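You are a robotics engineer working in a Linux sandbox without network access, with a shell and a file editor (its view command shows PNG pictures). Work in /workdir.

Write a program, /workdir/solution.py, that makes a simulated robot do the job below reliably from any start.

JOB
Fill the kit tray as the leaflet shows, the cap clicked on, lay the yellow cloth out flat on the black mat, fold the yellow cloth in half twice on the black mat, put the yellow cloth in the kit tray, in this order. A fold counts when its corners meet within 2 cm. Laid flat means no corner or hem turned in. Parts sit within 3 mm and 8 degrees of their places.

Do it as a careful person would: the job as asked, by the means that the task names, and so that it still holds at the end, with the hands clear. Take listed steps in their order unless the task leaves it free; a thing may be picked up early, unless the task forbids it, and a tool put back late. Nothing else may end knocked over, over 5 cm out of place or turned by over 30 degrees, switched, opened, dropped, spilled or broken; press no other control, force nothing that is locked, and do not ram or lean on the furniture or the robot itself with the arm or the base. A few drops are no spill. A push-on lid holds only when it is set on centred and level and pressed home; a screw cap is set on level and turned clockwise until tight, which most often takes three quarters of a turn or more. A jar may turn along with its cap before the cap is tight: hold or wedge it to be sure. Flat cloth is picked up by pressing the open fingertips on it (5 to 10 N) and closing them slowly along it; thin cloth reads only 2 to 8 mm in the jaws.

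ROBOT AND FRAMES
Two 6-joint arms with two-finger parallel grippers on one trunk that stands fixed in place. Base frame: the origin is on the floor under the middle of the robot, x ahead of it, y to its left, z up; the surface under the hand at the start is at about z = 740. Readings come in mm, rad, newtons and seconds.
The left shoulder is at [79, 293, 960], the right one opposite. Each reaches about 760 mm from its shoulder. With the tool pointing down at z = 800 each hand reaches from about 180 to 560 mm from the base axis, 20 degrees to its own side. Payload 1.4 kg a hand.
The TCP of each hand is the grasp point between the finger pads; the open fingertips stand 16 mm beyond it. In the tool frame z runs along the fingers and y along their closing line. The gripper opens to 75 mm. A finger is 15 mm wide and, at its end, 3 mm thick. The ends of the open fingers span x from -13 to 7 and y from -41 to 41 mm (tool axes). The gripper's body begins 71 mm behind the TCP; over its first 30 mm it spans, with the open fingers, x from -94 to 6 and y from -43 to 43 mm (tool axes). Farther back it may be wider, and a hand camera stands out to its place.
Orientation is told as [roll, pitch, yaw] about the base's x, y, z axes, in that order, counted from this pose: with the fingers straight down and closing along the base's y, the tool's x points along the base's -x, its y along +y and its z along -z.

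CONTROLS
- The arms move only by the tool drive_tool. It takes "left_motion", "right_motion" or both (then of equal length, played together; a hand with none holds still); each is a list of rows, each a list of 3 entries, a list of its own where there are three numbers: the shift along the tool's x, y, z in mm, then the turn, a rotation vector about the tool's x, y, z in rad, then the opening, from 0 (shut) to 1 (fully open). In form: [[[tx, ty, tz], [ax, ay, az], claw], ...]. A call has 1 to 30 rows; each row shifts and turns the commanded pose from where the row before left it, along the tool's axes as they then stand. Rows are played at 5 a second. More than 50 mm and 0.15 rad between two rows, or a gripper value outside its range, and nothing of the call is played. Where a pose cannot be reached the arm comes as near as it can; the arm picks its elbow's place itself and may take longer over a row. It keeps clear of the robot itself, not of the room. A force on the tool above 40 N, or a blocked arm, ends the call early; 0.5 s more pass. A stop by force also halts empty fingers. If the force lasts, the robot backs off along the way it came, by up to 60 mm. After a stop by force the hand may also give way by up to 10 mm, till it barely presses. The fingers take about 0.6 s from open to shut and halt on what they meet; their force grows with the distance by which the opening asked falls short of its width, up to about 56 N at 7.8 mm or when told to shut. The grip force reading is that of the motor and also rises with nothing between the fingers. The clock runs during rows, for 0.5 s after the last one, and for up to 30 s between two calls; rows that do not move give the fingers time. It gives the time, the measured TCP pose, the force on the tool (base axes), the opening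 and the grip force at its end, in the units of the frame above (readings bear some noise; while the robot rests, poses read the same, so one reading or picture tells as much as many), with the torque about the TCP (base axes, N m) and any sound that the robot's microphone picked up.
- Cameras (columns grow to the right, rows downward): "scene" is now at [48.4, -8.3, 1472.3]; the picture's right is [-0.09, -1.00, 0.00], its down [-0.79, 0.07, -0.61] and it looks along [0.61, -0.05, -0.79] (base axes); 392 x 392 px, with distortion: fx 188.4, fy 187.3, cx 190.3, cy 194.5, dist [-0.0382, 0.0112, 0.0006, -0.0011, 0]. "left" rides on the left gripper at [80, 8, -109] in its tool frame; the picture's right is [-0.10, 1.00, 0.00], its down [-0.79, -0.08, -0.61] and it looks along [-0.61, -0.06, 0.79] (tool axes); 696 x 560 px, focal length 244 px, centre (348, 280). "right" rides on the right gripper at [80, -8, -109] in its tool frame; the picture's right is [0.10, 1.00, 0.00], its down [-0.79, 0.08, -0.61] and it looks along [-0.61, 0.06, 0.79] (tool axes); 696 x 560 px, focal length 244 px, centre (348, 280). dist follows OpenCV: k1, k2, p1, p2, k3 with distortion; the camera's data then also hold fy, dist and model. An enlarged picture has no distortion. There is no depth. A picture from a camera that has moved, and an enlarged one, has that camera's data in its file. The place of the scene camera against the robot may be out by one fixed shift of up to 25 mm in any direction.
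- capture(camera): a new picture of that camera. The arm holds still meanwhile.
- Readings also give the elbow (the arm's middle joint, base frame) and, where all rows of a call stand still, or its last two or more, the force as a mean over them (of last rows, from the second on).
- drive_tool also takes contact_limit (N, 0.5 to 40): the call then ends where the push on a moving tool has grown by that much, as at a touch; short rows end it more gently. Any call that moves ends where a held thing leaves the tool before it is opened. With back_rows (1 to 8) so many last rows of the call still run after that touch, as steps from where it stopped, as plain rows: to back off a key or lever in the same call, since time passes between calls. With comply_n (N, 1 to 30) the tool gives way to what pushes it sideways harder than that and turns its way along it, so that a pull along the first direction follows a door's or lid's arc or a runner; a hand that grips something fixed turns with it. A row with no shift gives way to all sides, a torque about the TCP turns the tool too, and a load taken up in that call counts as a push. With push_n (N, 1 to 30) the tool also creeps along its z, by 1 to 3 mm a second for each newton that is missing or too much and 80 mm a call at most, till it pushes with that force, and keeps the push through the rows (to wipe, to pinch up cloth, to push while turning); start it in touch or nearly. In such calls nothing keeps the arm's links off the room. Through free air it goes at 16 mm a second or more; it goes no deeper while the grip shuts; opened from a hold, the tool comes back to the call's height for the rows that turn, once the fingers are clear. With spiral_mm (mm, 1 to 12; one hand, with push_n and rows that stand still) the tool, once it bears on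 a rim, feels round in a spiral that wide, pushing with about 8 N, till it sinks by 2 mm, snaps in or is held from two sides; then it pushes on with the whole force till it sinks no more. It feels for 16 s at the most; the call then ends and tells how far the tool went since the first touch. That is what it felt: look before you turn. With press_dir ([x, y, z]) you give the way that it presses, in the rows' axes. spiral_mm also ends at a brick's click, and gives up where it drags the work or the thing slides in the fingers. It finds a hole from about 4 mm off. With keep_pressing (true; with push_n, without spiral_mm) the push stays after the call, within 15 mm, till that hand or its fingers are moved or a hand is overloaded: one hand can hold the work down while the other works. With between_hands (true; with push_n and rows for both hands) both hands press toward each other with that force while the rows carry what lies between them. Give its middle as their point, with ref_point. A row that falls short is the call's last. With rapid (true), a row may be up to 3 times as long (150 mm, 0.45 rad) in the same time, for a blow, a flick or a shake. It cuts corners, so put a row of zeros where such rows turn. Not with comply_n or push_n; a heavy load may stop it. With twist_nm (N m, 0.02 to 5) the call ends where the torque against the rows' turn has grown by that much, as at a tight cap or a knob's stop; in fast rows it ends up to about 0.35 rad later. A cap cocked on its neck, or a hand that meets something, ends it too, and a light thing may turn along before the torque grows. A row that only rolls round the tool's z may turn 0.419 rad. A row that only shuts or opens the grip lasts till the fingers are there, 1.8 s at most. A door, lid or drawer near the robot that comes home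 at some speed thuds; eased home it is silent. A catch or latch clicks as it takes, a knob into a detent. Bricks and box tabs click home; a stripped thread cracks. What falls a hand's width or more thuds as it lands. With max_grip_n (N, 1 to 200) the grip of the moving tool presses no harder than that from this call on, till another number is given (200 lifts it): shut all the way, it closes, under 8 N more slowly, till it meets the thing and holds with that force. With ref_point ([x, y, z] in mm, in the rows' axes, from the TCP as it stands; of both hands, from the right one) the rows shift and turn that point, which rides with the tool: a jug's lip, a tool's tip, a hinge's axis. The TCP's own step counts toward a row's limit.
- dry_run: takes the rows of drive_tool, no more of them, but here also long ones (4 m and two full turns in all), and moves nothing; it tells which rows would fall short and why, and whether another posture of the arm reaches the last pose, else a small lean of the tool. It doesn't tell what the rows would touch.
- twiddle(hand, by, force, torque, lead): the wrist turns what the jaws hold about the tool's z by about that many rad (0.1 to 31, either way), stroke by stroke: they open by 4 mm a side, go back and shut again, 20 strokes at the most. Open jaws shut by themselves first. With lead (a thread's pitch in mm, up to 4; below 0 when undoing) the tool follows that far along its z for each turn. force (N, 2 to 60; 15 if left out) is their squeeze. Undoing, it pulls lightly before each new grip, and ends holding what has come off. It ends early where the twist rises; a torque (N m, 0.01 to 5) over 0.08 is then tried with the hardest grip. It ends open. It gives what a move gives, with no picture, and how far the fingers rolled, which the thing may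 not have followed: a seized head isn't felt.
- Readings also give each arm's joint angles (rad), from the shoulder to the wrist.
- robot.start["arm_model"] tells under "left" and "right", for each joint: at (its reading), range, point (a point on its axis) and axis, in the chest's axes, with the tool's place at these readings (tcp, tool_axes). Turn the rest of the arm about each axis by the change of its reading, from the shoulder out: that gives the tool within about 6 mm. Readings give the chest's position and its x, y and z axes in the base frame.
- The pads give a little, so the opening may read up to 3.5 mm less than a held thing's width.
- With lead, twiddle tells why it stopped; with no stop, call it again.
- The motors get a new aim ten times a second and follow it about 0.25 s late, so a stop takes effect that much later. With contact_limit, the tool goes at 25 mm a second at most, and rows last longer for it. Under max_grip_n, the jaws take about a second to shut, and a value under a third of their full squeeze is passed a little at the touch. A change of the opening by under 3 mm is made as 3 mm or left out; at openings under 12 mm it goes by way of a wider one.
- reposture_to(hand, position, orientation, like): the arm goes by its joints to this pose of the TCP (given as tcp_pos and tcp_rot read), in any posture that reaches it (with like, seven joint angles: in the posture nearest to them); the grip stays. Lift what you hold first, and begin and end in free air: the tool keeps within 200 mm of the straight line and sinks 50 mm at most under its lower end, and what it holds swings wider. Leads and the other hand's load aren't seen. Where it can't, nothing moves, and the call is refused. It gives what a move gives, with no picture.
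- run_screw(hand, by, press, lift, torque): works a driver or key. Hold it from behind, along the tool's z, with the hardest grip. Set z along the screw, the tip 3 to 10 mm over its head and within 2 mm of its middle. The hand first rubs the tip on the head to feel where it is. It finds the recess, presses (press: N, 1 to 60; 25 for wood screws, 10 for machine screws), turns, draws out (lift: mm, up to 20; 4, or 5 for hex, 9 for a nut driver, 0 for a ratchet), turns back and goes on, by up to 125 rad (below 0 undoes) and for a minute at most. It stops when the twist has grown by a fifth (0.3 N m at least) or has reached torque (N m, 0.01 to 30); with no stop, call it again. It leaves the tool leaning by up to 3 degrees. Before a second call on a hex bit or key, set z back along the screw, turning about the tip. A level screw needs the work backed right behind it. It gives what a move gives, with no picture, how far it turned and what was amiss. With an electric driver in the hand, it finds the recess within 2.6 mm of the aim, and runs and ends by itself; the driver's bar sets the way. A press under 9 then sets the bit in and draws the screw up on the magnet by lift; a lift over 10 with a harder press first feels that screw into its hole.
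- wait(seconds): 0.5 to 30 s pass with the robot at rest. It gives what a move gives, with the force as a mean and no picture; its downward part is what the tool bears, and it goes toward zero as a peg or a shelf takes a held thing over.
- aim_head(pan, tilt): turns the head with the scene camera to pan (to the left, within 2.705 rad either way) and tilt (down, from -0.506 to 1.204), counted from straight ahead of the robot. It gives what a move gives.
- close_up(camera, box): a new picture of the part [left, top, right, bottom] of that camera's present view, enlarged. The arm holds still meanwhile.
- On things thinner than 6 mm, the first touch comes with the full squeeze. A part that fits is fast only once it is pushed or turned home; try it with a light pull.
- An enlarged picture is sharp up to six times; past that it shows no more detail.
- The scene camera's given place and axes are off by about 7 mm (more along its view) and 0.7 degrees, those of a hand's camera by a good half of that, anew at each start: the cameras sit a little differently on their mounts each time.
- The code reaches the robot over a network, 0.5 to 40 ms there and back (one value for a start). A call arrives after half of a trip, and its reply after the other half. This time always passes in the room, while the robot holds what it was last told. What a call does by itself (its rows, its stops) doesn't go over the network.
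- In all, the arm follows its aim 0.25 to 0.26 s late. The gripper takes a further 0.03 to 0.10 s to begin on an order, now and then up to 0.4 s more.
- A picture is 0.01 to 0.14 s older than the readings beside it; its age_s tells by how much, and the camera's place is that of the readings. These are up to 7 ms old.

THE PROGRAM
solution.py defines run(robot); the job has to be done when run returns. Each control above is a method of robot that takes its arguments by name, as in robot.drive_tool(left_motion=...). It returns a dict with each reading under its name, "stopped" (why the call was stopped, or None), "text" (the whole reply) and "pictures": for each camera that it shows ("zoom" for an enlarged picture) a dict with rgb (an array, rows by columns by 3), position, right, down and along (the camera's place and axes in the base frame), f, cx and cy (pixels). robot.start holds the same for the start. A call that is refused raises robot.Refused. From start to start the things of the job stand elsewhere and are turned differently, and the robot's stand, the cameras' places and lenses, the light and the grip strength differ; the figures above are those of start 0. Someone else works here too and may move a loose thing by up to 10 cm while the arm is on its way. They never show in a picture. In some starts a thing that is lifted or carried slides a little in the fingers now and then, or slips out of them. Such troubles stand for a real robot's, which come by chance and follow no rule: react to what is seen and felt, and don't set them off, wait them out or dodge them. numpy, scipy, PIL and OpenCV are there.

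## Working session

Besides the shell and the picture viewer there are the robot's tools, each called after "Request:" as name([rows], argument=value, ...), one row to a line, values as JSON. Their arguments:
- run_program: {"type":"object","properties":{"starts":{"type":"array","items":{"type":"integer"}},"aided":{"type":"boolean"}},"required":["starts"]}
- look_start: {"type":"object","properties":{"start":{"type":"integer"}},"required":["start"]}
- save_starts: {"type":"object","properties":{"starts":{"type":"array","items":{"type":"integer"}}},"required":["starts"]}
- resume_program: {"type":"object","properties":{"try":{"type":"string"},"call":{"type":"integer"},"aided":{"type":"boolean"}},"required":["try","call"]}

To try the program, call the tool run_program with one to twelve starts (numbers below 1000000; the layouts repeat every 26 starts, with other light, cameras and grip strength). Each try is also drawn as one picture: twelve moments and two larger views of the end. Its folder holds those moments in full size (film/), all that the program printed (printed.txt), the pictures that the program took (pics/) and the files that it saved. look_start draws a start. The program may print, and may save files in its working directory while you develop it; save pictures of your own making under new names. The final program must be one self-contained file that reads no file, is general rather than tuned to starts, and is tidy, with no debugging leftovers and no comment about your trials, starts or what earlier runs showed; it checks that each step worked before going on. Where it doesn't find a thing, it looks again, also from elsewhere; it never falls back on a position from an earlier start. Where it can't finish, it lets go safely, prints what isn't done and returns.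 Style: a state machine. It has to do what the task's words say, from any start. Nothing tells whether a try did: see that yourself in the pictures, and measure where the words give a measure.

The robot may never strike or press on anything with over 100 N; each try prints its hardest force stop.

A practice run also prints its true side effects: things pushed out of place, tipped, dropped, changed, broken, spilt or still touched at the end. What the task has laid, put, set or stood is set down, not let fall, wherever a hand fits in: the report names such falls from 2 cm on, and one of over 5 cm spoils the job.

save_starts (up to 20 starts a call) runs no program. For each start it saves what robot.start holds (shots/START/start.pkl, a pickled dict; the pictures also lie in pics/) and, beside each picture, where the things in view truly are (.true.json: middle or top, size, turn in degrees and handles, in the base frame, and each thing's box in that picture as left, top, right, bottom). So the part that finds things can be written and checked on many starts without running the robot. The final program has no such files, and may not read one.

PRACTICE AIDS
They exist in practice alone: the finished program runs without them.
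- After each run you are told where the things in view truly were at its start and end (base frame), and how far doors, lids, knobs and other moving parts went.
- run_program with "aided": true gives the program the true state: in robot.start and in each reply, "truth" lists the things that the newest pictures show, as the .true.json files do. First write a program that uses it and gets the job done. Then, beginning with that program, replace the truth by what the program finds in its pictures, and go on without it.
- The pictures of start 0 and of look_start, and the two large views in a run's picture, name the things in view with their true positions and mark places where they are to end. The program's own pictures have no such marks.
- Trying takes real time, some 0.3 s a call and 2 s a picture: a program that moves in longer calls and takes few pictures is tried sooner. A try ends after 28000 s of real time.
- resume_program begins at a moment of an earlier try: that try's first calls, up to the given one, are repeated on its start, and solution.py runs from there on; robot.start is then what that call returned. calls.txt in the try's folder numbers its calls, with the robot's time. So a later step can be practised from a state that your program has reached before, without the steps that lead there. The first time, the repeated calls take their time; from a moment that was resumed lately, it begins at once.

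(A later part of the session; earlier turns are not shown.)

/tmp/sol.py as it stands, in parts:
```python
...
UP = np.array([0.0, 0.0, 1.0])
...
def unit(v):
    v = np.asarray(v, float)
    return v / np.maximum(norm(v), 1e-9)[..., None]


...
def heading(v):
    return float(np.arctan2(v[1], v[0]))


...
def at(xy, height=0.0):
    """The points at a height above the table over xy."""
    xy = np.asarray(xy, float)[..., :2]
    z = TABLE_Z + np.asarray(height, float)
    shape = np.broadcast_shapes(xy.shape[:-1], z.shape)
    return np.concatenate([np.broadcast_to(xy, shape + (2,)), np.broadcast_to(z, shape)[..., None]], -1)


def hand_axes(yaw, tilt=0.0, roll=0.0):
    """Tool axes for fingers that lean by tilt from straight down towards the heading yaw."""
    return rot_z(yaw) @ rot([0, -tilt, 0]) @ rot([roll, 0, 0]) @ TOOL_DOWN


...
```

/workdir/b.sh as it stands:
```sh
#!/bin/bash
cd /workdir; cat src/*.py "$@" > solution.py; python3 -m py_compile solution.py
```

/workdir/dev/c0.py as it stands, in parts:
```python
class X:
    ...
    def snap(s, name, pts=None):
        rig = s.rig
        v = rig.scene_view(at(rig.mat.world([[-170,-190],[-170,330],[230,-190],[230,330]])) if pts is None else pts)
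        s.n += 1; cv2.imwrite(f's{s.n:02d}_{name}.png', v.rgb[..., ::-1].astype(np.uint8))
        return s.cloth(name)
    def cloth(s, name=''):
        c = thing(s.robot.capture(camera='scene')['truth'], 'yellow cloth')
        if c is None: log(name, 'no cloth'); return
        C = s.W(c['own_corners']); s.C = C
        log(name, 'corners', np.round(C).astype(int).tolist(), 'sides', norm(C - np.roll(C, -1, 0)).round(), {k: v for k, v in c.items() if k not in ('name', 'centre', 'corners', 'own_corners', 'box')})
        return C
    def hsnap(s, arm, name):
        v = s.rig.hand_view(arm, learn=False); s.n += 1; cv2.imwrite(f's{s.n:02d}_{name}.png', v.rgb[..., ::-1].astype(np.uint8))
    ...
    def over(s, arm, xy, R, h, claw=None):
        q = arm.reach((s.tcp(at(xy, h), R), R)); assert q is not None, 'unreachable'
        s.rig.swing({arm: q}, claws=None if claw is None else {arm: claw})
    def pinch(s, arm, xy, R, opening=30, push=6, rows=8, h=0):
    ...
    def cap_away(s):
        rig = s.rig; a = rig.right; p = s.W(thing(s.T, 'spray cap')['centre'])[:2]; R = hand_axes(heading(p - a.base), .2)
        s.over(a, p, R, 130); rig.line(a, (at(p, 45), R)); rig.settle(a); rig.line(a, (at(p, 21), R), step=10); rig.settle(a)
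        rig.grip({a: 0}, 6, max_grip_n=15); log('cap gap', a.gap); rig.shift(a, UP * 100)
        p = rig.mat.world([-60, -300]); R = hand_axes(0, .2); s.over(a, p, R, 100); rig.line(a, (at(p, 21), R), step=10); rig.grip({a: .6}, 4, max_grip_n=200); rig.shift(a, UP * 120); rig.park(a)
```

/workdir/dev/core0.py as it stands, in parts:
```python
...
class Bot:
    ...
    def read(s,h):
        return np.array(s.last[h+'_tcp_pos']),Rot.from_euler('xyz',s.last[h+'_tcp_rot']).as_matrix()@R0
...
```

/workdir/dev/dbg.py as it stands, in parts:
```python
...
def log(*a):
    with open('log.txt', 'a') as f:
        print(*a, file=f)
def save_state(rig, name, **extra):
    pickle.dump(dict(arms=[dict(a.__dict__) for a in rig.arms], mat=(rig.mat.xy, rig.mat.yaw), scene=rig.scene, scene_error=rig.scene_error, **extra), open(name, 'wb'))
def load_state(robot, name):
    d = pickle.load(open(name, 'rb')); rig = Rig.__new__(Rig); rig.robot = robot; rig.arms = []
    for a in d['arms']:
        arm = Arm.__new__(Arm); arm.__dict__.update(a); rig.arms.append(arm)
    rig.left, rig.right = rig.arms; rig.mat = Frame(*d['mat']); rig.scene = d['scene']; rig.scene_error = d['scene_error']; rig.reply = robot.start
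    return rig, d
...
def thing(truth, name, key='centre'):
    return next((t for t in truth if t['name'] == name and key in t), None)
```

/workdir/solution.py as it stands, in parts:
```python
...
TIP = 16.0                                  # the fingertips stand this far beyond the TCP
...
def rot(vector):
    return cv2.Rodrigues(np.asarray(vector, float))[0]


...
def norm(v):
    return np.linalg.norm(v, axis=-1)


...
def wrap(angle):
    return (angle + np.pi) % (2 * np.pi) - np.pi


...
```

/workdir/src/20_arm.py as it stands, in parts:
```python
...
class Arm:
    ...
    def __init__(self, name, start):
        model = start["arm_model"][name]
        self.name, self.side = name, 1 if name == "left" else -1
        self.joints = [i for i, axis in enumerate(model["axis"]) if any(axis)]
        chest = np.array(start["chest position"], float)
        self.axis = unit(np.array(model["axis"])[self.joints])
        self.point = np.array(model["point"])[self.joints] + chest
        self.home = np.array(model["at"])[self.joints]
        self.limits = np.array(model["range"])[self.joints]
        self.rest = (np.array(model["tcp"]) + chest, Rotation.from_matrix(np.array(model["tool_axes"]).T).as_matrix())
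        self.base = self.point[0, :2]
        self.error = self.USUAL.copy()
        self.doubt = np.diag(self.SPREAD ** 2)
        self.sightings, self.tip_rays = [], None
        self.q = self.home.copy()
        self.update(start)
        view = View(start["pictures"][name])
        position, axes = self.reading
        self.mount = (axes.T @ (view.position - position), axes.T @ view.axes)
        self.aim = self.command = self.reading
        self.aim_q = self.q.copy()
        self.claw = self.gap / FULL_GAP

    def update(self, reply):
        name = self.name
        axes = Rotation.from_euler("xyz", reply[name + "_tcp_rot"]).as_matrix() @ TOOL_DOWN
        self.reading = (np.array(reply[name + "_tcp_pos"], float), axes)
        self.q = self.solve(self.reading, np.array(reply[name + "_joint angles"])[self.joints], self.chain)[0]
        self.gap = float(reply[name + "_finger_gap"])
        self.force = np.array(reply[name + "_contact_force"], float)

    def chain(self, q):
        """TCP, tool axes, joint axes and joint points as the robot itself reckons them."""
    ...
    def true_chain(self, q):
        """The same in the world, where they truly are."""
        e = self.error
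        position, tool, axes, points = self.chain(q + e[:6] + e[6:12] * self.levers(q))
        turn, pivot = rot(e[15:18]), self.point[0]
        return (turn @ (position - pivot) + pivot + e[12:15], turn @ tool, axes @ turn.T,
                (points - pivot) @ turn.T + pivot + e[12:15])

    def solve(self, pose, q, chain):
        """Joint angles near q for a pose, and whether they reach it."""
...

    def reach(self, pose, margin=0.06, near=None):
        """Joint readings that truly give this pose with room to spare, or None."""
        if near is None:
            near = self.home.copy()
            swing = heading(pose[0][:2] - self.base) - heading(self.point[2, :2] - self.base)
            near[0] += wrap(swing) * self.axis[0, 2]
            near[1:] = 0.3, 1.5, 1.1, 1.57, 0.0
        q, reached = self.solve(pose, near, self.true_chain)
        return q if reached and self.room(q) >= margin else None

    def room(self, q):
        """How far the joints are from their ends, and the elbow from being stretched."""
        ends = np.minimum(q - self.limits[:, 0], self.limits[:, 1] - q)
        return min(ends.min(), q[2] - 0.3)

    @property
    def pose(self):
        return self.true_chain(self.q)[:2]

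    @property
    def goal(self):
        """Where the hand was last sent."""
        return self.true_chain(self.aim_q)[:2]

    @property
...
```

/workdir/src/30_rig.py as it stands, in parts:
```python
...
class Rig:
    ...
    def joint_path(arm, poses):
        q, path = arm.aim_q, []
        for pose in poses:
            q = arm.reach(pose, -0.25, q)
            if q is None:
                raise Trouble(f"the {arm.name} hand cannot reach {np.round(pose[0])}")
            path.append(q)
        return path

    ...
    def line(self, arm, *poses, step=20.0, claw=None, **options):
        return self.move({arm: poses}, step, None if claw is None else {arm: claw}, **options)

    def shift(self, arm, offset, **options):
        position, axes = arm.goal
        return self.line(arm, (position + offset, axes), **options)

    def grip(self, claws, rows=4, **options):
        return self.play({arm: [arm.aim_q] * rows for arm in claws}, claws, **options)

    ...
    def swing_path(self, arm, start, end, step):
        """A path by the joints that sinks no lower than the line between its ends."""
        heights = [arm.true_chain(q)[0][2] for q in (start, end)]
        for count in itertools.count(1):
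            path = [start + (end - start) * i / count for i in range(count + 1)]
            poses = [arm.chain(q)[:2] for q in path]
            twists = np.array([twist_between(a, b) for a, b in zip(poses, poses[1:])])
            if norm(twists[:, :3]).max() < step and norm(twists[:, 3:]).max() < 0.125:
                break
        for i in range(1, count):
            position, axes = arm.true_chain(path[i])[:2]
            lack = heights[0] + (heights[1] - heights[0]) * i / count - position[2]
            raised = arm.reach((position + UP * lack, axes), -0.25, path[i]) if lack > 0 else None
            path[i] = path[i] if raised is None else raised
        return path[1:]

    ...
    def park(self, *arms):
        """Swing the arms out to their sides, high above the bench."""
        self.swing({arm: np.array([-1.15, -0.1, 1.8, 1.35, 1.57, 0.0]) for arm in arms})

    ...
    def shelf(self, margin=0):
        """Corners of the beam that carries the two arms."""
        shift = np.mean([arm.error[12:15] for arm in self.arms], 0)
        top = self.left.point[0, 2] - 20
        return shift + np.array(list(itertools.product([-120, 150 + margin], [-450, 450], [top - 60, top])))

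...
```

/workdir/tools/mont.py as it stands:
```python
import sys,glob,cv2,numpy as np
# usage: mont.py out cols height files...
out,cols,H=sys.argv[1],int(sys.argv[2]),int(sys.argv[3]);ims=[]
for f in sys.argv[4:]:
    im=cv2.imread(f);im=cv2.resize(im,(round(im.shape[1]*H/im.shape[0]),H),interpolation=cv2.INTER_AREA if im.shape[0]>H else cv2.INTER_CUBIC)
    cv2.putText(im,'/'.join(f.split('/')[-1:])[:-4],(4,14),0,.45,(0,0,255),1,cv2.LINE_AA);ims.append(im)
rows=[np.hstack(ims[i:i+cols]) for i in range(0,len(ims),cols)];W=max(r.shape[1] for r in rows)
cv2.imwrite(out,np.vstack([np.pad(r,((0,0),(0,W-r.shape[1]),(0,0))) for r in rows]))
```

View /workdir/view/a.png

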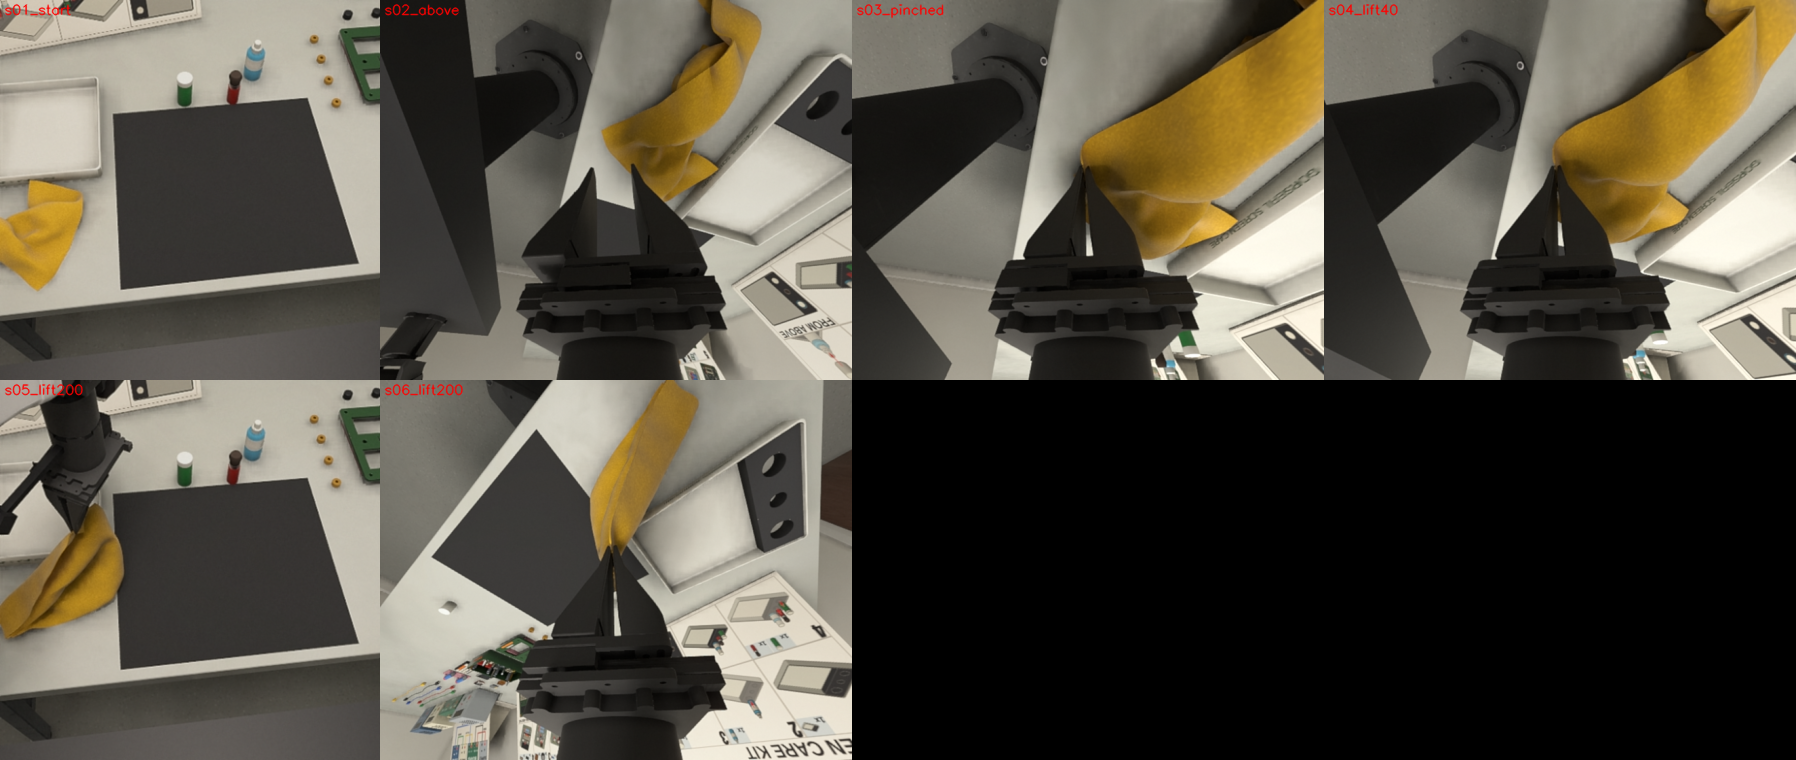

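```bash
cd /workdir; sed -i 's/\[-120, 150 + margin\], \[-450, 450\]/[-120, 160 + margin], [-420, 420]/' src/30_rig.py; cat > dev/c1.py <<'E'
def run(robot):
    x = X(robot, '/workdir/runs/009_start14/state.pkl'); rig = x.rig; a = rig.left
    x.cap_away(); C = x.cloth('start')
    c = C[3, :2]; mid = x.W(thing(x.T, 'yellow cloth')['centre'])[:2]; d = unit(mid - c); p = c + d * 20
    R = hand_axes(heading(d) - np.pi / 2)
    x.over(a, p, R, 100, claw=.4)
    x.pinch(a, p, R)
    rig.shift(a, UP * 40, step=10)
    rig.line(a, (at([400, 100], 200), hand_axes(-.5,.3)))
    rig.line(a, (at([460, -60], 400), hand_axes(-.7, 1.2))); x.snap('lift400'); x.hsnap(a, 'lift400'); log(a.gap, rig.reply['stopped'])
    b = rig.right; x.over(b, [300,-330], hand_axes(.9,.8), 200); x.hsnap(b,'side')
    rig.grip({a:0},10); x.hsnap(b,'side2'); x.cloth('hang'); rig.park(b)
    rig.line(a, (at([520, -210], 350), hand_axes(-.8, 1.2))); x.cloth('touch'); rig.line(a, (at([420, -80], 130), hand_axes(-.7, .5))); x.snap('half'); rig.line(a,(at([300, 30], 30), hand_axes(-.7, .1))); x.snap('laid')
    rig.grip({a: .6}); rig.shift(a, UP * 100); rig.park(a); x.snap('end')
    save_state(rig, 'state.pkl')
E
./b.sh dev/dbg.py dev/c0.py dev/c1.py
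```

```text
(no output)
```

Request:
resume_program(try="runs/009_start14", call=41, aided=true)

```text
start 14: the program crashed; ended at 126 s after 42 calls; force stops 0; side effects: care cloth is still touched; picture: runs/011_start14/film.png
truly, at the start (base frame, mm): screen spray middle [640.0, -219.0, 784.0], turned -47.0 degrees; dust brush middle [585.0, -173.0, 776.0], turned 101.0 degrees; swab tube middle [591.0, -88.0, 773.0], turned 122.0 degrees; spray cap middle [489.0, -113.0, 753.0], turned 57.0 degrees; yellow cloth middle [362.0, 198.0, 759.0], its own corners [[320.0, 298.0, 741.0], [368.0, 220.0, 741.0], [449.0, 172.0, 757.0], [278.0, 156.0, 741.0]], 30% lying open; black mat top [422.0, -135.0, 740.0], turned -90.0 degrees; kit tray top [545.0, 154.0, 744.0], turned -90.0 degrees; kit tray middle [545.0, 185.0, 755.0], turned -90.0 degrees; thumb nut middle [555.0, -355.0, 745.0], turned -90.0 degrees; thumb nut middle [607.0, -355.0, 745.0], turned -90.0 degrees; face plate middle [635.0, -470.0, 755.0], turned -90.0 degrees; panel rest middle [635.0, -470.0, 746.0], turned -90.0 degrees
truly, at the end (base frame, mm): screen spray middle [640.0, -219.0, 784.0], turned -47.0 degrees; swab tube middle [591.0, -88.0, 773.0], turned 122.0 degrees; spray cap middle [360.0, -435.0, 753.0], turned 37.0 degrees; yellow cloth middle [485.0, -96.0, 990.0], its own corners [[481.0, -69.0, 900.0], [517.0, -114.0, 835.0], [417.0, -63.0, 973.0], [466.0, -102.0, 1115.0]], 16% lying open; black mat top [422.0, -135.0, 740.0], turned -90.0 degrees; kit tray top [545.0, 154.0, 744.0], turned -90.0 degrees
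Traceback (most recent call last):
  File "solution.py", line 826, in run
    rig.line(a, (at([520, -210], 350), hand_axes(-.8, 1.2))); x.cloth('touch'); rig.line(a, (at([420, -80], 130), hand_axes(-.7, .5))); x.snap('half'); rig.line(a,(at([300, 30], 30), hand_axes(-.7, .1))); x.snap('laid')
    ~~~~~~~~^^^^^^^^^^^^^^^^^^^^^^^^^^^^^^^^^^^^^^^^^^^^^^^^
  File "solution.py", line 534, in line
    return self.move({arm: poses}, step, None if claw is None else {arm: claw}, **options)
           ~~~~~~~~~^^^^^^^^^^^^^^^^^^^^^^^^^^^^^^^^^^^^^^^^^^^^^^^^^^^^^^^^^^^^^^^^^^^^^^
  File "solution.py", line 531, in move
    return self.play({arm: self.joint_path(arm, poses[arm]) for arm in goals}, claws, **options)
                           ~~~~~~~~~~~~~~~^^^^^^^^^^^^^^^^^
  File "solution.py", line 516, in joint_path
    raise Trouble(f"the {arm.name} hand cannot reach {np.round(pose[0])}")
<run_path>.Trouble: the left hand cannot reach [ 507. -177. 1101.]
```

```bash
cd /workdir; d=$(ls -d runs/* | tail -1); cat $d/log.txt; python3 tools/mont.py view/a.png 4 380 $d/s[0-9]*.png; tail -1 $d/calls.txt
```

```text
cap gap 24.4
start corners [[318, 321, 741], [366, 243, 741], [447, 195, 757], [276, 179, 741]] sides [ 92.  96. 172. 148.] {'top_z': 803.0, 'lies_open': 0.3}
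 pressed tip [296.9  185.82 742.95] want [293.89 187.94] [-1.   0.5  8.3] None 3]
 closed 2.5 [297.16 186.32 742.96] [-0.4  0.6 10.7] 20.5 None
lift400 corners [[479, -47, 898], [517, -100, 835], [416, -50, 972], [464, -79, 1114]] sides [ 91. 177. 153. 219.] {'top_z': 1153.0, 'lies_open': 0.16}
2.5 None
hang corners [[480, -45, 900], [517, -89, 835], [416, -39, 972], [464, -79, 1115]] sides [ 87. 177. 156. 218.] {'top_z': 1153.0, 'lies_open': 0.16}
83 125.5 s drive_tool
```

View /workdir/view/a.png

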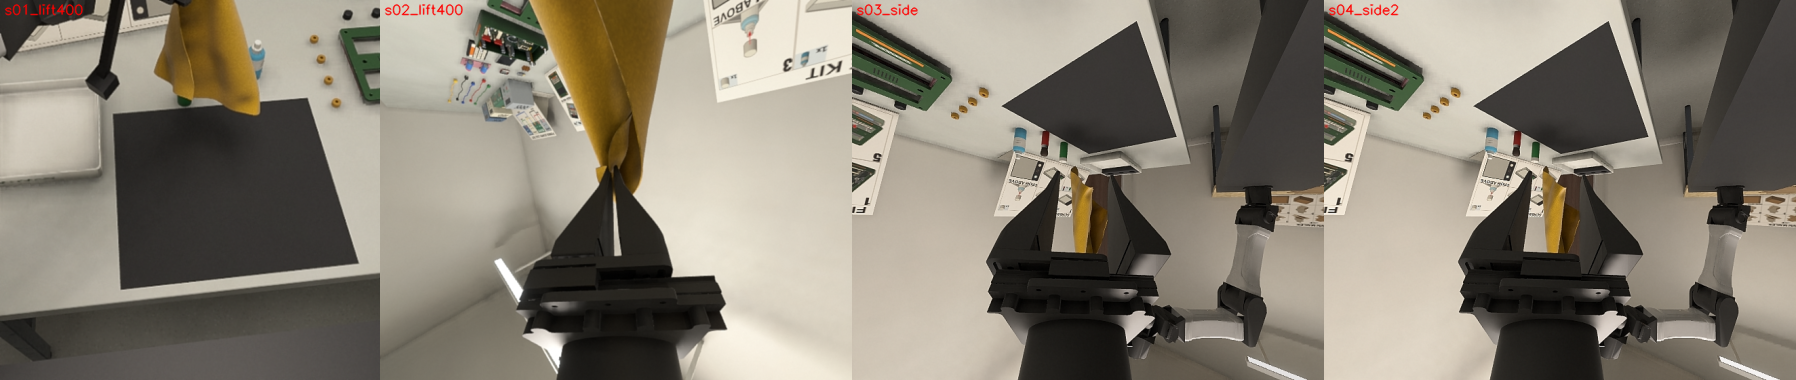

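```bash
cd /workdir; python3 - <<'E'
s=open('src/20_arm.py').read()
a=s.index("    def reach(self");b=s.index("    @property\n    def pose")
s=s[:a]+'''    def link_angles(self, position, tool):
        """The angles that the links make for any number of poses, and whether the arm is long enough."""
        wrist = position + tool @ self.wrist - self.point[0]
        azimuth = np.arctan2(wrist[..., 1], wrist[..., 0])
        out = np.stack([np.cos(azimuth), np.sin(azimuth), 0 * azimuth], -1)
        across = np.cross(UP, out)
        fingers = tool[..., 2]
        bend = np.sum(fingers * across, -1)
        hand = unit(fingers - bend[..., None] * across)
        hinge = np.cross(across, hand)
        upper, fore, palm = self.lengths
        span = wrist - palm * hand + self.point[0] - self.point[1, 2] * UP
        span = np.sum((span - np.r_[self.base, 0]) * out, -1) - norm(self.point[1, :2] - self.base), span[..., 2]
        cosine = (span[0] ** 2 + span[1] ** 2 - upper ** 2 - fore ** 2) / (2 * upper * fore)
        elbow = np.arccos(np.clip(cosine, -1, 1))
        shoulder = np.arctan2(*span) - np.arctan2(fore * np.sin(elbow), upper + fore * np.cos(elbow))
        pitch = np.arctan2(np.sum(hand * out, -1), hand[..., 2]) - shoulder - elbow
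        roll = np.arctan2(-np.sum(hinge * tool[..., 1], -1), np.sum(hinge * tool[..., 0], -1))
        return np.stack([azimuth, shoulder, elbow, pitch, np.arcsin(np.clip(bend, -1, 1)), roll], -1), np.abs(cosine) < 1

    def rough_joints(self, position, tool):
        """Joint readings, to a degree or so, for any number of true poses, and the room that they leave."""
        turn = rot(self.error[15:18])
        position = (position - self.point[0] - self.error[12:15]) @ turn + self.point[0]
        angles, within = self.link_angles(position, turn.T @ tool)
        q = self.home + self.senses * wrap(angles - self.home_angles) - self.error[:6]
        return q, np.where(within, self.room(q), -1.0)

    def reach(self, pose, margin=0.06):
        """Joint readings that truly give this pose with room to spare, or None."""
        q, room = self.rough_joints(*pose)
        if room < margin - 0.1:
            return None
        q, reached = self.solve(pose, np.clip(q, *self.limits.T), self.true_chain)
        return q if reached and self.room(q) >= margin else None

    def room(self, q):
        """How far the joints are from their ends, and the elbow from being stretched."""
        ends = np.minimum(q - self.limits[:, 0], self.limits[:, 1] - q)
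        return np.minimum(ends.min(-1), q[..., 2] - 0.3)

'''+s[b:]
s=s.replace('''        self.error = self.USUAL.copy()
''','''        self.measure_links()
        self.error = self.USUAL.copy()
''')
s=s.replace('''    def update(self, reply):''','''    def measure_links(self):
        position, tool = self.rest
        wrist = self.point[5] + self.axis[5] * ((self.point[4] - self.point[5]) @ self.axis[5])
        self.wrist = (wrist - position) @ tool
        self.lengths = norm(np.diff(np.vstack([self.point[1:4], wrist]), axis=0))
        self.home_angles = self.link_angles(position, tool)[0]
        nudged = [self.link_angles(*self.chain(q)[:2])[0] for q in self.home + 0.05 * np.eye(6)]
        self.senses = np.sign(np.diag(wrap(nudged - self.home_angles)))

    def update(self, reply):''')
open('src/20_arm.py','w').write(s)
s=open('src/30_rig.py').read()
s=s.replace('''        q, path = arm.aim_q, []
        for pose in poses:
            q = arm.reach(pose, -0.25, q)
''','''        path = []
        for pose in poses:
            q = arm.reach(pose, -0.02)
''').replace("-0.25, path[i])","-0.02)")
open('src/30_rig.py','w').write(s)
s=open('dev/dbg.py').read()
s=s.replace("arm.__dict__.update(a); rig","arm.__dict__.update(a); arm.measure_links(); rig")
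open('dev/dbg.py','w').write(s)
E
./b.sh dev/dbg.py; cat > tools/t4.py <<'E'
exec(open('/workdir/solution.py').read())
class Rb: start=None
rig,d=load_state(Rb,'runs/009_start14/state.pkl');g=np.random.default_rng(0)
for a in rig.arms:
    Q=g.uniform([-1,-.5,.5,-1.2,.5,-2],[1,1.3,2.5,1.5,2.6,2],(200,6));P=[a.true_chain(q)[:2] for q in Q]
    q,room=a.rough_joints(np.array([p[0] for p in P]),np.array([p[1] for p in P]))
    print(a.senses,a.lengths,a.wrist,np.percentile(np.abs(q-Q),90,axis=0))
    t=time.time();print(sum(a.reach(p,0) is None for p in P),(time.time()-t)/200)
a=rig.left
for h in (10,50,100,150,200,250,300,350):
    out=[]
    for tilt in (-.3,0,.3,.6,.9,1.2):
        r=np.arange(100,800,5.);R=hand_axes(0,tilt);P=at(a.base+r[:,None]*[1,0],h)-R@[0,0,TIP]
        ok=a.rough_joints(P,np.broadcast_to(R,(len(r),3,3)))[1]>.08
        out.append(f'{tilt}: {r[ok].min():.0f}-{r[ok].max():.0f}' if ok.any() else f'{tilt}: -')
    print(h,out)
E
python3 tools/t4.py; ls -l --time-style=full-iso runs/009_*/log.txt runs/009_*/solution.py | cut -c30-
```

```text
[-1.  1.  1.  1.  1. -1.] [264.03 252.22  73.92] [ -44.01    0.01 -166.35] [0.   0.01 0.01 0.01 0.   0.  ]
1 0.0006103098392486572
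[ 1.  1.  1.  1. -1.  1.] [264.03 252.23  74.04] [ -43.93    0.02 -166.35] [0.   0.01 0.01 0.01 0.   0.  ]
4 0.000626441240310669
10 ['-0.3: 100-400', '0: 100-485', '0.3: 145-560', '0.6: 230-640', '0.9: 295-705', '1.2: 435-750']
50 ['-0.3: 100-390', '0: 100-480', '0.3: 110-555', '0.6: 210-635', '0.9: 295-705', '1.2: 390-750']
100 ['-0.3: 100-360', '0: 100-465', '0.3: 100-545', '0.6: 100-625', '0.9: 270-700', '1.2: 345-755']
150 ['-0.3: 100-310', '0: 100-435', '0.3: 100-530', '0.6: 100-610', '0.9: 120-690', '1.2: 155-750']
200 ['-0.3: 100-210', '0: 100-390', '0.3: 100-505', '0.6: 100-590', '0.9: 120-675', '1.2: 155-740']
250 ['-0.3: -', '0: 160-290', '0.3: 100-470', '0.6: 100-565', '0.9: 125-655', '1.2: 155-725']
300 ['-0.3: -', '0: -', '0.3: 165-400', '0.6: 110-530', '0.9: 125-625', '1.2: 155-710']
350 ['-0.3: -', '0: -', '0.3: -', '0.6: 150-485', '0.9: 130-590', '1.2: 155-680']
5 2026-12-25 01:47:40.366877312 +0000 runs/009_start14/log.txt
1 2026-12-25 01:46:50.833405293 +0000 runs/009_start14/solution.py
2 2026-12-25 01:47:40.515240688 +0000 runs/009_start16/log.txt
1 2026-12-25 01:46:49.252314712 +0000 runs/009_start16/solution.py
```

```bash
cd /workdir; ls; cat b.sh; wc -l src/*.py dev/*.py tools/*.py; cat src/00_head.py src/10_geometry.py
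```

```text
__pycache__
b.sh
dev
pics
runs
shots
solution.py
src
start0
tools
view
#!/bin/bash
cd /workdir; cat src/*.py "$@" > solution.py; python3 -m py_compile solution.py
   24 src/00_head.py
  239 src/10_geometry.py
  225 src/20_arm.py
  298 src/30_rig.py
   37 dev/c0.py
   15 dev/c1.py
   26 dev/cal.py
   79 dev/core0.py
   26 dev/dbg.py
   12 dev/e1.py
   16 dev/e2.py
   48 tools/cal1.py
   31 tools/cal2.py
    8 tools/mont.py
   16 tools/summ.py
   12 tools/summ2.py
   13 tools/t3.py
   16 tools/t4.py
   19 tools/tips.py
    9 tools/v1.py
    9 tools/v2.py
 1178 total
"""Pack the screen care kit: parts into the foam, cap on, cloth flat, folded twice, into the tray.

Lengths are in mm and angles in rad. The world frame is the base frame as the scene camera first
sees the mat in it; both arms and all cameras are calibrated against the mat's edges.
"""
import itertools

import cv2
import numpy as np
from scipy import ndimage, optimize
from scipy.spatial.transform import Rotation

HANDS = ("left", "right")
TABLE_Z = 740.0
UP = np.array([0.0, 0.0, 1.0])
TOOL_DOWN = np.diag([-1.0, 1.0, -1.0])
FULL_GAP = 75.0
TIP = 16.0                                  # the fingertips stand this far beyond the TCP
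MAT_HALF = np.array([155.0, 175.0])         # along the bench's depth and width


class Trouble(Exception):
    """A step could not be done."""


# ---------------------------------------------------------------- geometry

def rot(vector):
    return cv2.Rodrigues(np.asarray(vector, float))[0]


def rotvec(matrix):
    return Rotation.from_matrix(matrix).as_rotvec()


def rot_z(angle):
    return rot([0.0, 0.0, angle])


def norm(v):
    return np.linalg.norm(v, axis=-1)


def unit(v):
    v = np.asarray(v, float)
    return v / np.maximum(norm(v), 1e-9)[..., None]


def wrap(angle):
    return (angle + np.pi) % (2 * np.pi) - np.pi


def heading(v):
    return float(np.arctan2(v[1], v[0]))


def towards(angle):
    return np.stack([np.cos(angle), np.sin(angle)], -1)


def left_of(v):
    v = np.asarray(v, float)
    return np.stack([-v[..., 1], v[..., 0]], -1)


def cross2(a, b):
    return a[..., 0] * b[..., 1] - a[..., 1] * b[..., 0]


def at(xy, height=0.0):
    """The points at a height above the table over xy."""
    xy = np.asarray(xy, float)[..., :2]
    z = TABLE_Z + np.asarray(height, float)
    shape = np.broadcast_shapes(xy.shape[:-1], z.shape)
    return np.concatenate([np.broadcast_to(xy, shape + (2,)), np.broadcast_to(z, shape)[..., None]], -1)


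def hand_axes(yaw, tilt=0.0, roll=0.0):
    """Tool axes for fingers that lean by tilt from straight down towards the heading yaw."""
    return rot_z(yaw) @ rot([0, -tilt, 0]) @ rot([roll, 0, 0]) @ TOOL_DOWN


def box_corners(half):
    return np.array([[1, 1], [-1, 1], [-1, -1], [1, -1]]) * np.asarray(half, float)


class Frame:
    """A place and a heading on the table."""

    def __init__(self, xy, yaw):
        self.xy, self.yaw = np.array(xy, float), float(yaw)
        self.axes = np.array([towards(yaw), left_of(towards(yaw))])

    def world(self, local):
        return self.xy + np.asarray(local, float) @ self.axes

    def local(self, xy):
        return (np.asarray(xy, float)[..., :2] - self.xy) @ self.axes.T


def polygon_samples(corners, count, margin=0.03):
    """Points along the sides of a counter-clockwise polygon, with their outward normals."""
    share = np.linspace(margin, 1 - margin, count)[:, None]
    sides = list(zip(corners, np.roll(corners, -1, 0)))
    points = np.vstack([a + (b - a) * share for a, b in sides])
    normals = np.repeat([-left_of(unit(b - a)) for a, b in sides], count, 0)
    return points, normals


# ---------------------------------------------------------------- pictures

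class View:
    """A picture with its camera's pose, and a mask of what the robot hides in it."""

    def __init__(self, picture):
        self.rgb = np.asarray(picture["rgb"], np.float32)
        self.gray = self.rgb.mean(2)
        self.f = float(picture["f"])
        self.centre = np.array([picture["cx"], picture["cy"]]) - 0.5
        self.position = np.array(picture["position"], float)
        axes = np.array([picture["right"], picture["down"], picture["along"]], float).T
        self.axes = Rotation.from_matrix(axes).as_matrix()
        self.hidden = np.zeros(self.gray.shape, np.uint8)

    def project(self, points, pose=None):
        position, axes = pose or (self.position, self.axes)
        local = (np.asarray(points, float) - position) @ axes
        return self.centre + self.f * local[..., :2] / np.maximum(local[..., 2:], 1.0)

    def rays(self, pixels):
        flat = (np.asarray(pixels, float) - self.centre) / self.f
        return unit(np.concatenate([flat, np.ones_like(flat[..., :1])], -1) @ self.axes.T)

    def on_table(self, pixels, height=0.0):
        rays = self.rays(pixels)
        length = (TABLE_Z + height - self.position[2]) / np.minimum(rays[..., 2], -1e-3)
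        return (self.position + rays * length[..., None])[..., :2]

    def sees(self, pixels, border=2):
        rows, columns = self.gray.shape
        u, v = np.rint(np.moveaxis(np.clip(pixels, -9, 9999), -1, 0)).astype(int)
        inside = (u >= border) & (v >= border) & (u < columns - border) & (v < rows - border)
        return inside & (self.hidden[np.clip(v, 0, rows - 1), np.clip(u, 0, columns - 1)] == 0)

    def hide(self, points, margin=0):
        """Mask the convex hull of these points."""
        pixels = np.clip(self.project(points), -4000, 4000)
        hull = cv2.convexHull(np.rint(pixels).astype(np.int32))
        cv2.fillConvexPoly(self.hidden, hull, 1)
        if margin >= 1:
            cv2.polylines(self.hidden, [hull], True, 1, int(2 * margin))


def sample(image, pixels):
    """Bilinear values of an image at pixels of any shape."""
    pixels = np.asarray(pixels, np.float32)
    flat = pixels.reshape(-1, 2)
    padded = np.zeros((-(-max(len(flat), 1) // 512) * 512, 2), np.float32)
    padded[:len(flat)] = np.clip(flat, -9, 9999)
    values = cv2.remap(image, padded.reshape(-1, 512, 2), None, cv2.INTER_LINEAR,
                       borderMode=cv2.BORDER_REPLICATE)
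    return values.reshape((-1,) + image.shape[2:])[:len(flat)].reshape(pixels.shape[:-1] + image.shape[2:])


def pixel_normals(view, points, outward, pose=None):
    """Pixels of contour points that lie level, and the contour's outward normals in the picture."""
    pixels = view.project(points, pose)
    flat = np.zeros_like(points)
    flat[:, :2] = left_of(outward)
    normals = left_of(unit(view.project(points + flat, pose) - pixels))
    flat[:, :2] = outward
    side = np.sign(np.sum(normals * (view.project(points + flat, pose) - pixels), -1))
    return pixels, normals * side[:, None]


def find_steps(image, pixels, normals, reach, accept):
    """Where the image rises most along each normal; accept(inner, outer) picks the steps that count."""
    span = 6
    offsets = np.arange(-reach - span / 2, reach + span / 2 + 0.1, 0.5)
    profile = sample(image, pixels[:, None] + offsets[:, None] * normals[:, None])
    inner, outer = profile[:, :-2 * span], profile[:, 2 * span:]
    slope = ndimage.gaussian_filter1d(profile, 1.5, axis=1, order=1)[:, span:-span]
    slope = slope * accept(inner, outer) / (1 + (offsets[span:-span] / (1.5 * reach)) ** 2)
    best = slope.argmax(1)
    rows = np.arange(len(best))
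    window = profile[rows[:, None], best[:, None] + np.arange(2 * span + 1)]
    rise = np.maximum(window[:, -1:] - window[:, :1], 1e-6)
    below = np.clip((window[:, -1:] - window) / rise, 0, 1).sum(1) - 0.5
    return pixels + (offsets[best] + 0.5 * below)[:, None] * normals, slope[rows, best] > 0


def dark_to_light(inner, outer):
    return (inner < 0.68 * outer) & (outer - inner > 20) & (inner < 115)


def robust_fit(misfit, start, sigma, scale, steps=3, noise=1.0):
    """Gauss-Newton fit with Cauchy weights and a prior round zero; also gives the data's information."""
    x, sigma = np.array(start, float), np.asarray(sigma, float)
    information = np.zeros((len(x), len(x)))
    for _ in range(steps):
        error = misfit(x)
        slope = np.array([(misfit(x + d) - error) / d.sum() for d in np.diag(sigma * 1e-3)]).T
        weighted = slope.T / (1 + (error / scale) ** 2) / noise ** 2
        information = weighted @ slope
        x -= np.linalg.solve(information + np.diag(sigma ** -2.0), weighted @ error + x / sigma ** 2)
    return x, information


def shifted(pose, twist):
    return pose[0] + twist[:3], rot(twist[3:]) @ pose[1]


def twist_between(start, end):
    return np.r_[end[0] - start[0], cv2.Rodrigues(end[1] @ start[1].T)[0].ravel()]


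def fit_to_mat(view, mat, slack, guess=None):
    """The camera pose in which the mat's edges fit the picture, its information, and how well they fit."""
    outline, outward = polygon_samples(mat.world(box_corners(MAT_HALF)), 50)
    points, pose = at(outline), (view.position, view.axes)
    twist = np.zeros(6) if guess is None else guess
    sigma = np.r_[[300.0] * 3, [1.0] * 3] * slack
    reach = slack * view.f * 1.5
    while True:
        reach = max(reach, 2.5)
        pixels, normals = pixel_normals(view, points, outward, shifted(pose, twist))
        hits, good = find_steps(view.gray, pixels, normals, reach, dark_to_light)
        good &= view.sees(pixels, 4) & view.sees(hits, 4)

        def misfit(x):
            return np.sum((view.project(points[good], shifted(pose, x)) - hits[good]) * normals[good], -1)

        twist, information = robust_fit(misfit, twist, sigma, reach / 7, noise=0.5)
        if reach <= 2.5:
            fitting = np.zeros(len(points), bool)
            fitting[good] = np.abs(misfit(twist)) < 0.7
            return shifted(pose, twist), information, fitting.reshape(4, -1).sum(1)
        reach /= 2


def find_mat(view):
    """The mat's frame from one picture: x runs away from the robot across the bench."""
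    cell = 4.0
    grid = np.stack(np.meshgrid(np.arange(-60, 900, cell), np.arange(-800, 800, cell), indexing="ij"), -1)
    pixels = view.project(at(grid))
    shade = np.log(sample(view.gray, pixels) + 5)
    seen = view.sees(pixels)
    if seen.sum() < 5000:
        return None
    light = np.percentile(shade[seen], 85)
    darkness = (np.clip((light - shade - 0.6) / 0.25, -1, 1) * seen).astype(np.float32)
    offsets = np.stack(np.meshgrid(*[np.arange(-64, 65) * cell] * 2, indexing="ij"), -1)
    best = (-np.inf, None)
    for yaw in np.radians(np.arange(-90, 90, 2)):
        beyond = (np.abs(Frame([0, 0], yaw).local(offsets)) - MAT_HALF).max(-1)
        bands = [(beyond < 0, 0.5), ((beyond > -14) & (beyond < 0), 0.5), ((beyond > 0) & (beyond < 14), -1.0)]
        kernel = sum(band * weight / band.sum() for band, weight in bands).astype(np.float32)
        score = cv2.filter2D(darkness, -1, kernel, borderType=cv2.BORDER_CONSTANT)
        index = np.unravel_index(score.argmax(), score.shape)
        if score[index] > best[0]:
            best = (score[index], Frame(grid[index], yaw))
    return best[1] if best[0] > 0.9 else None
```

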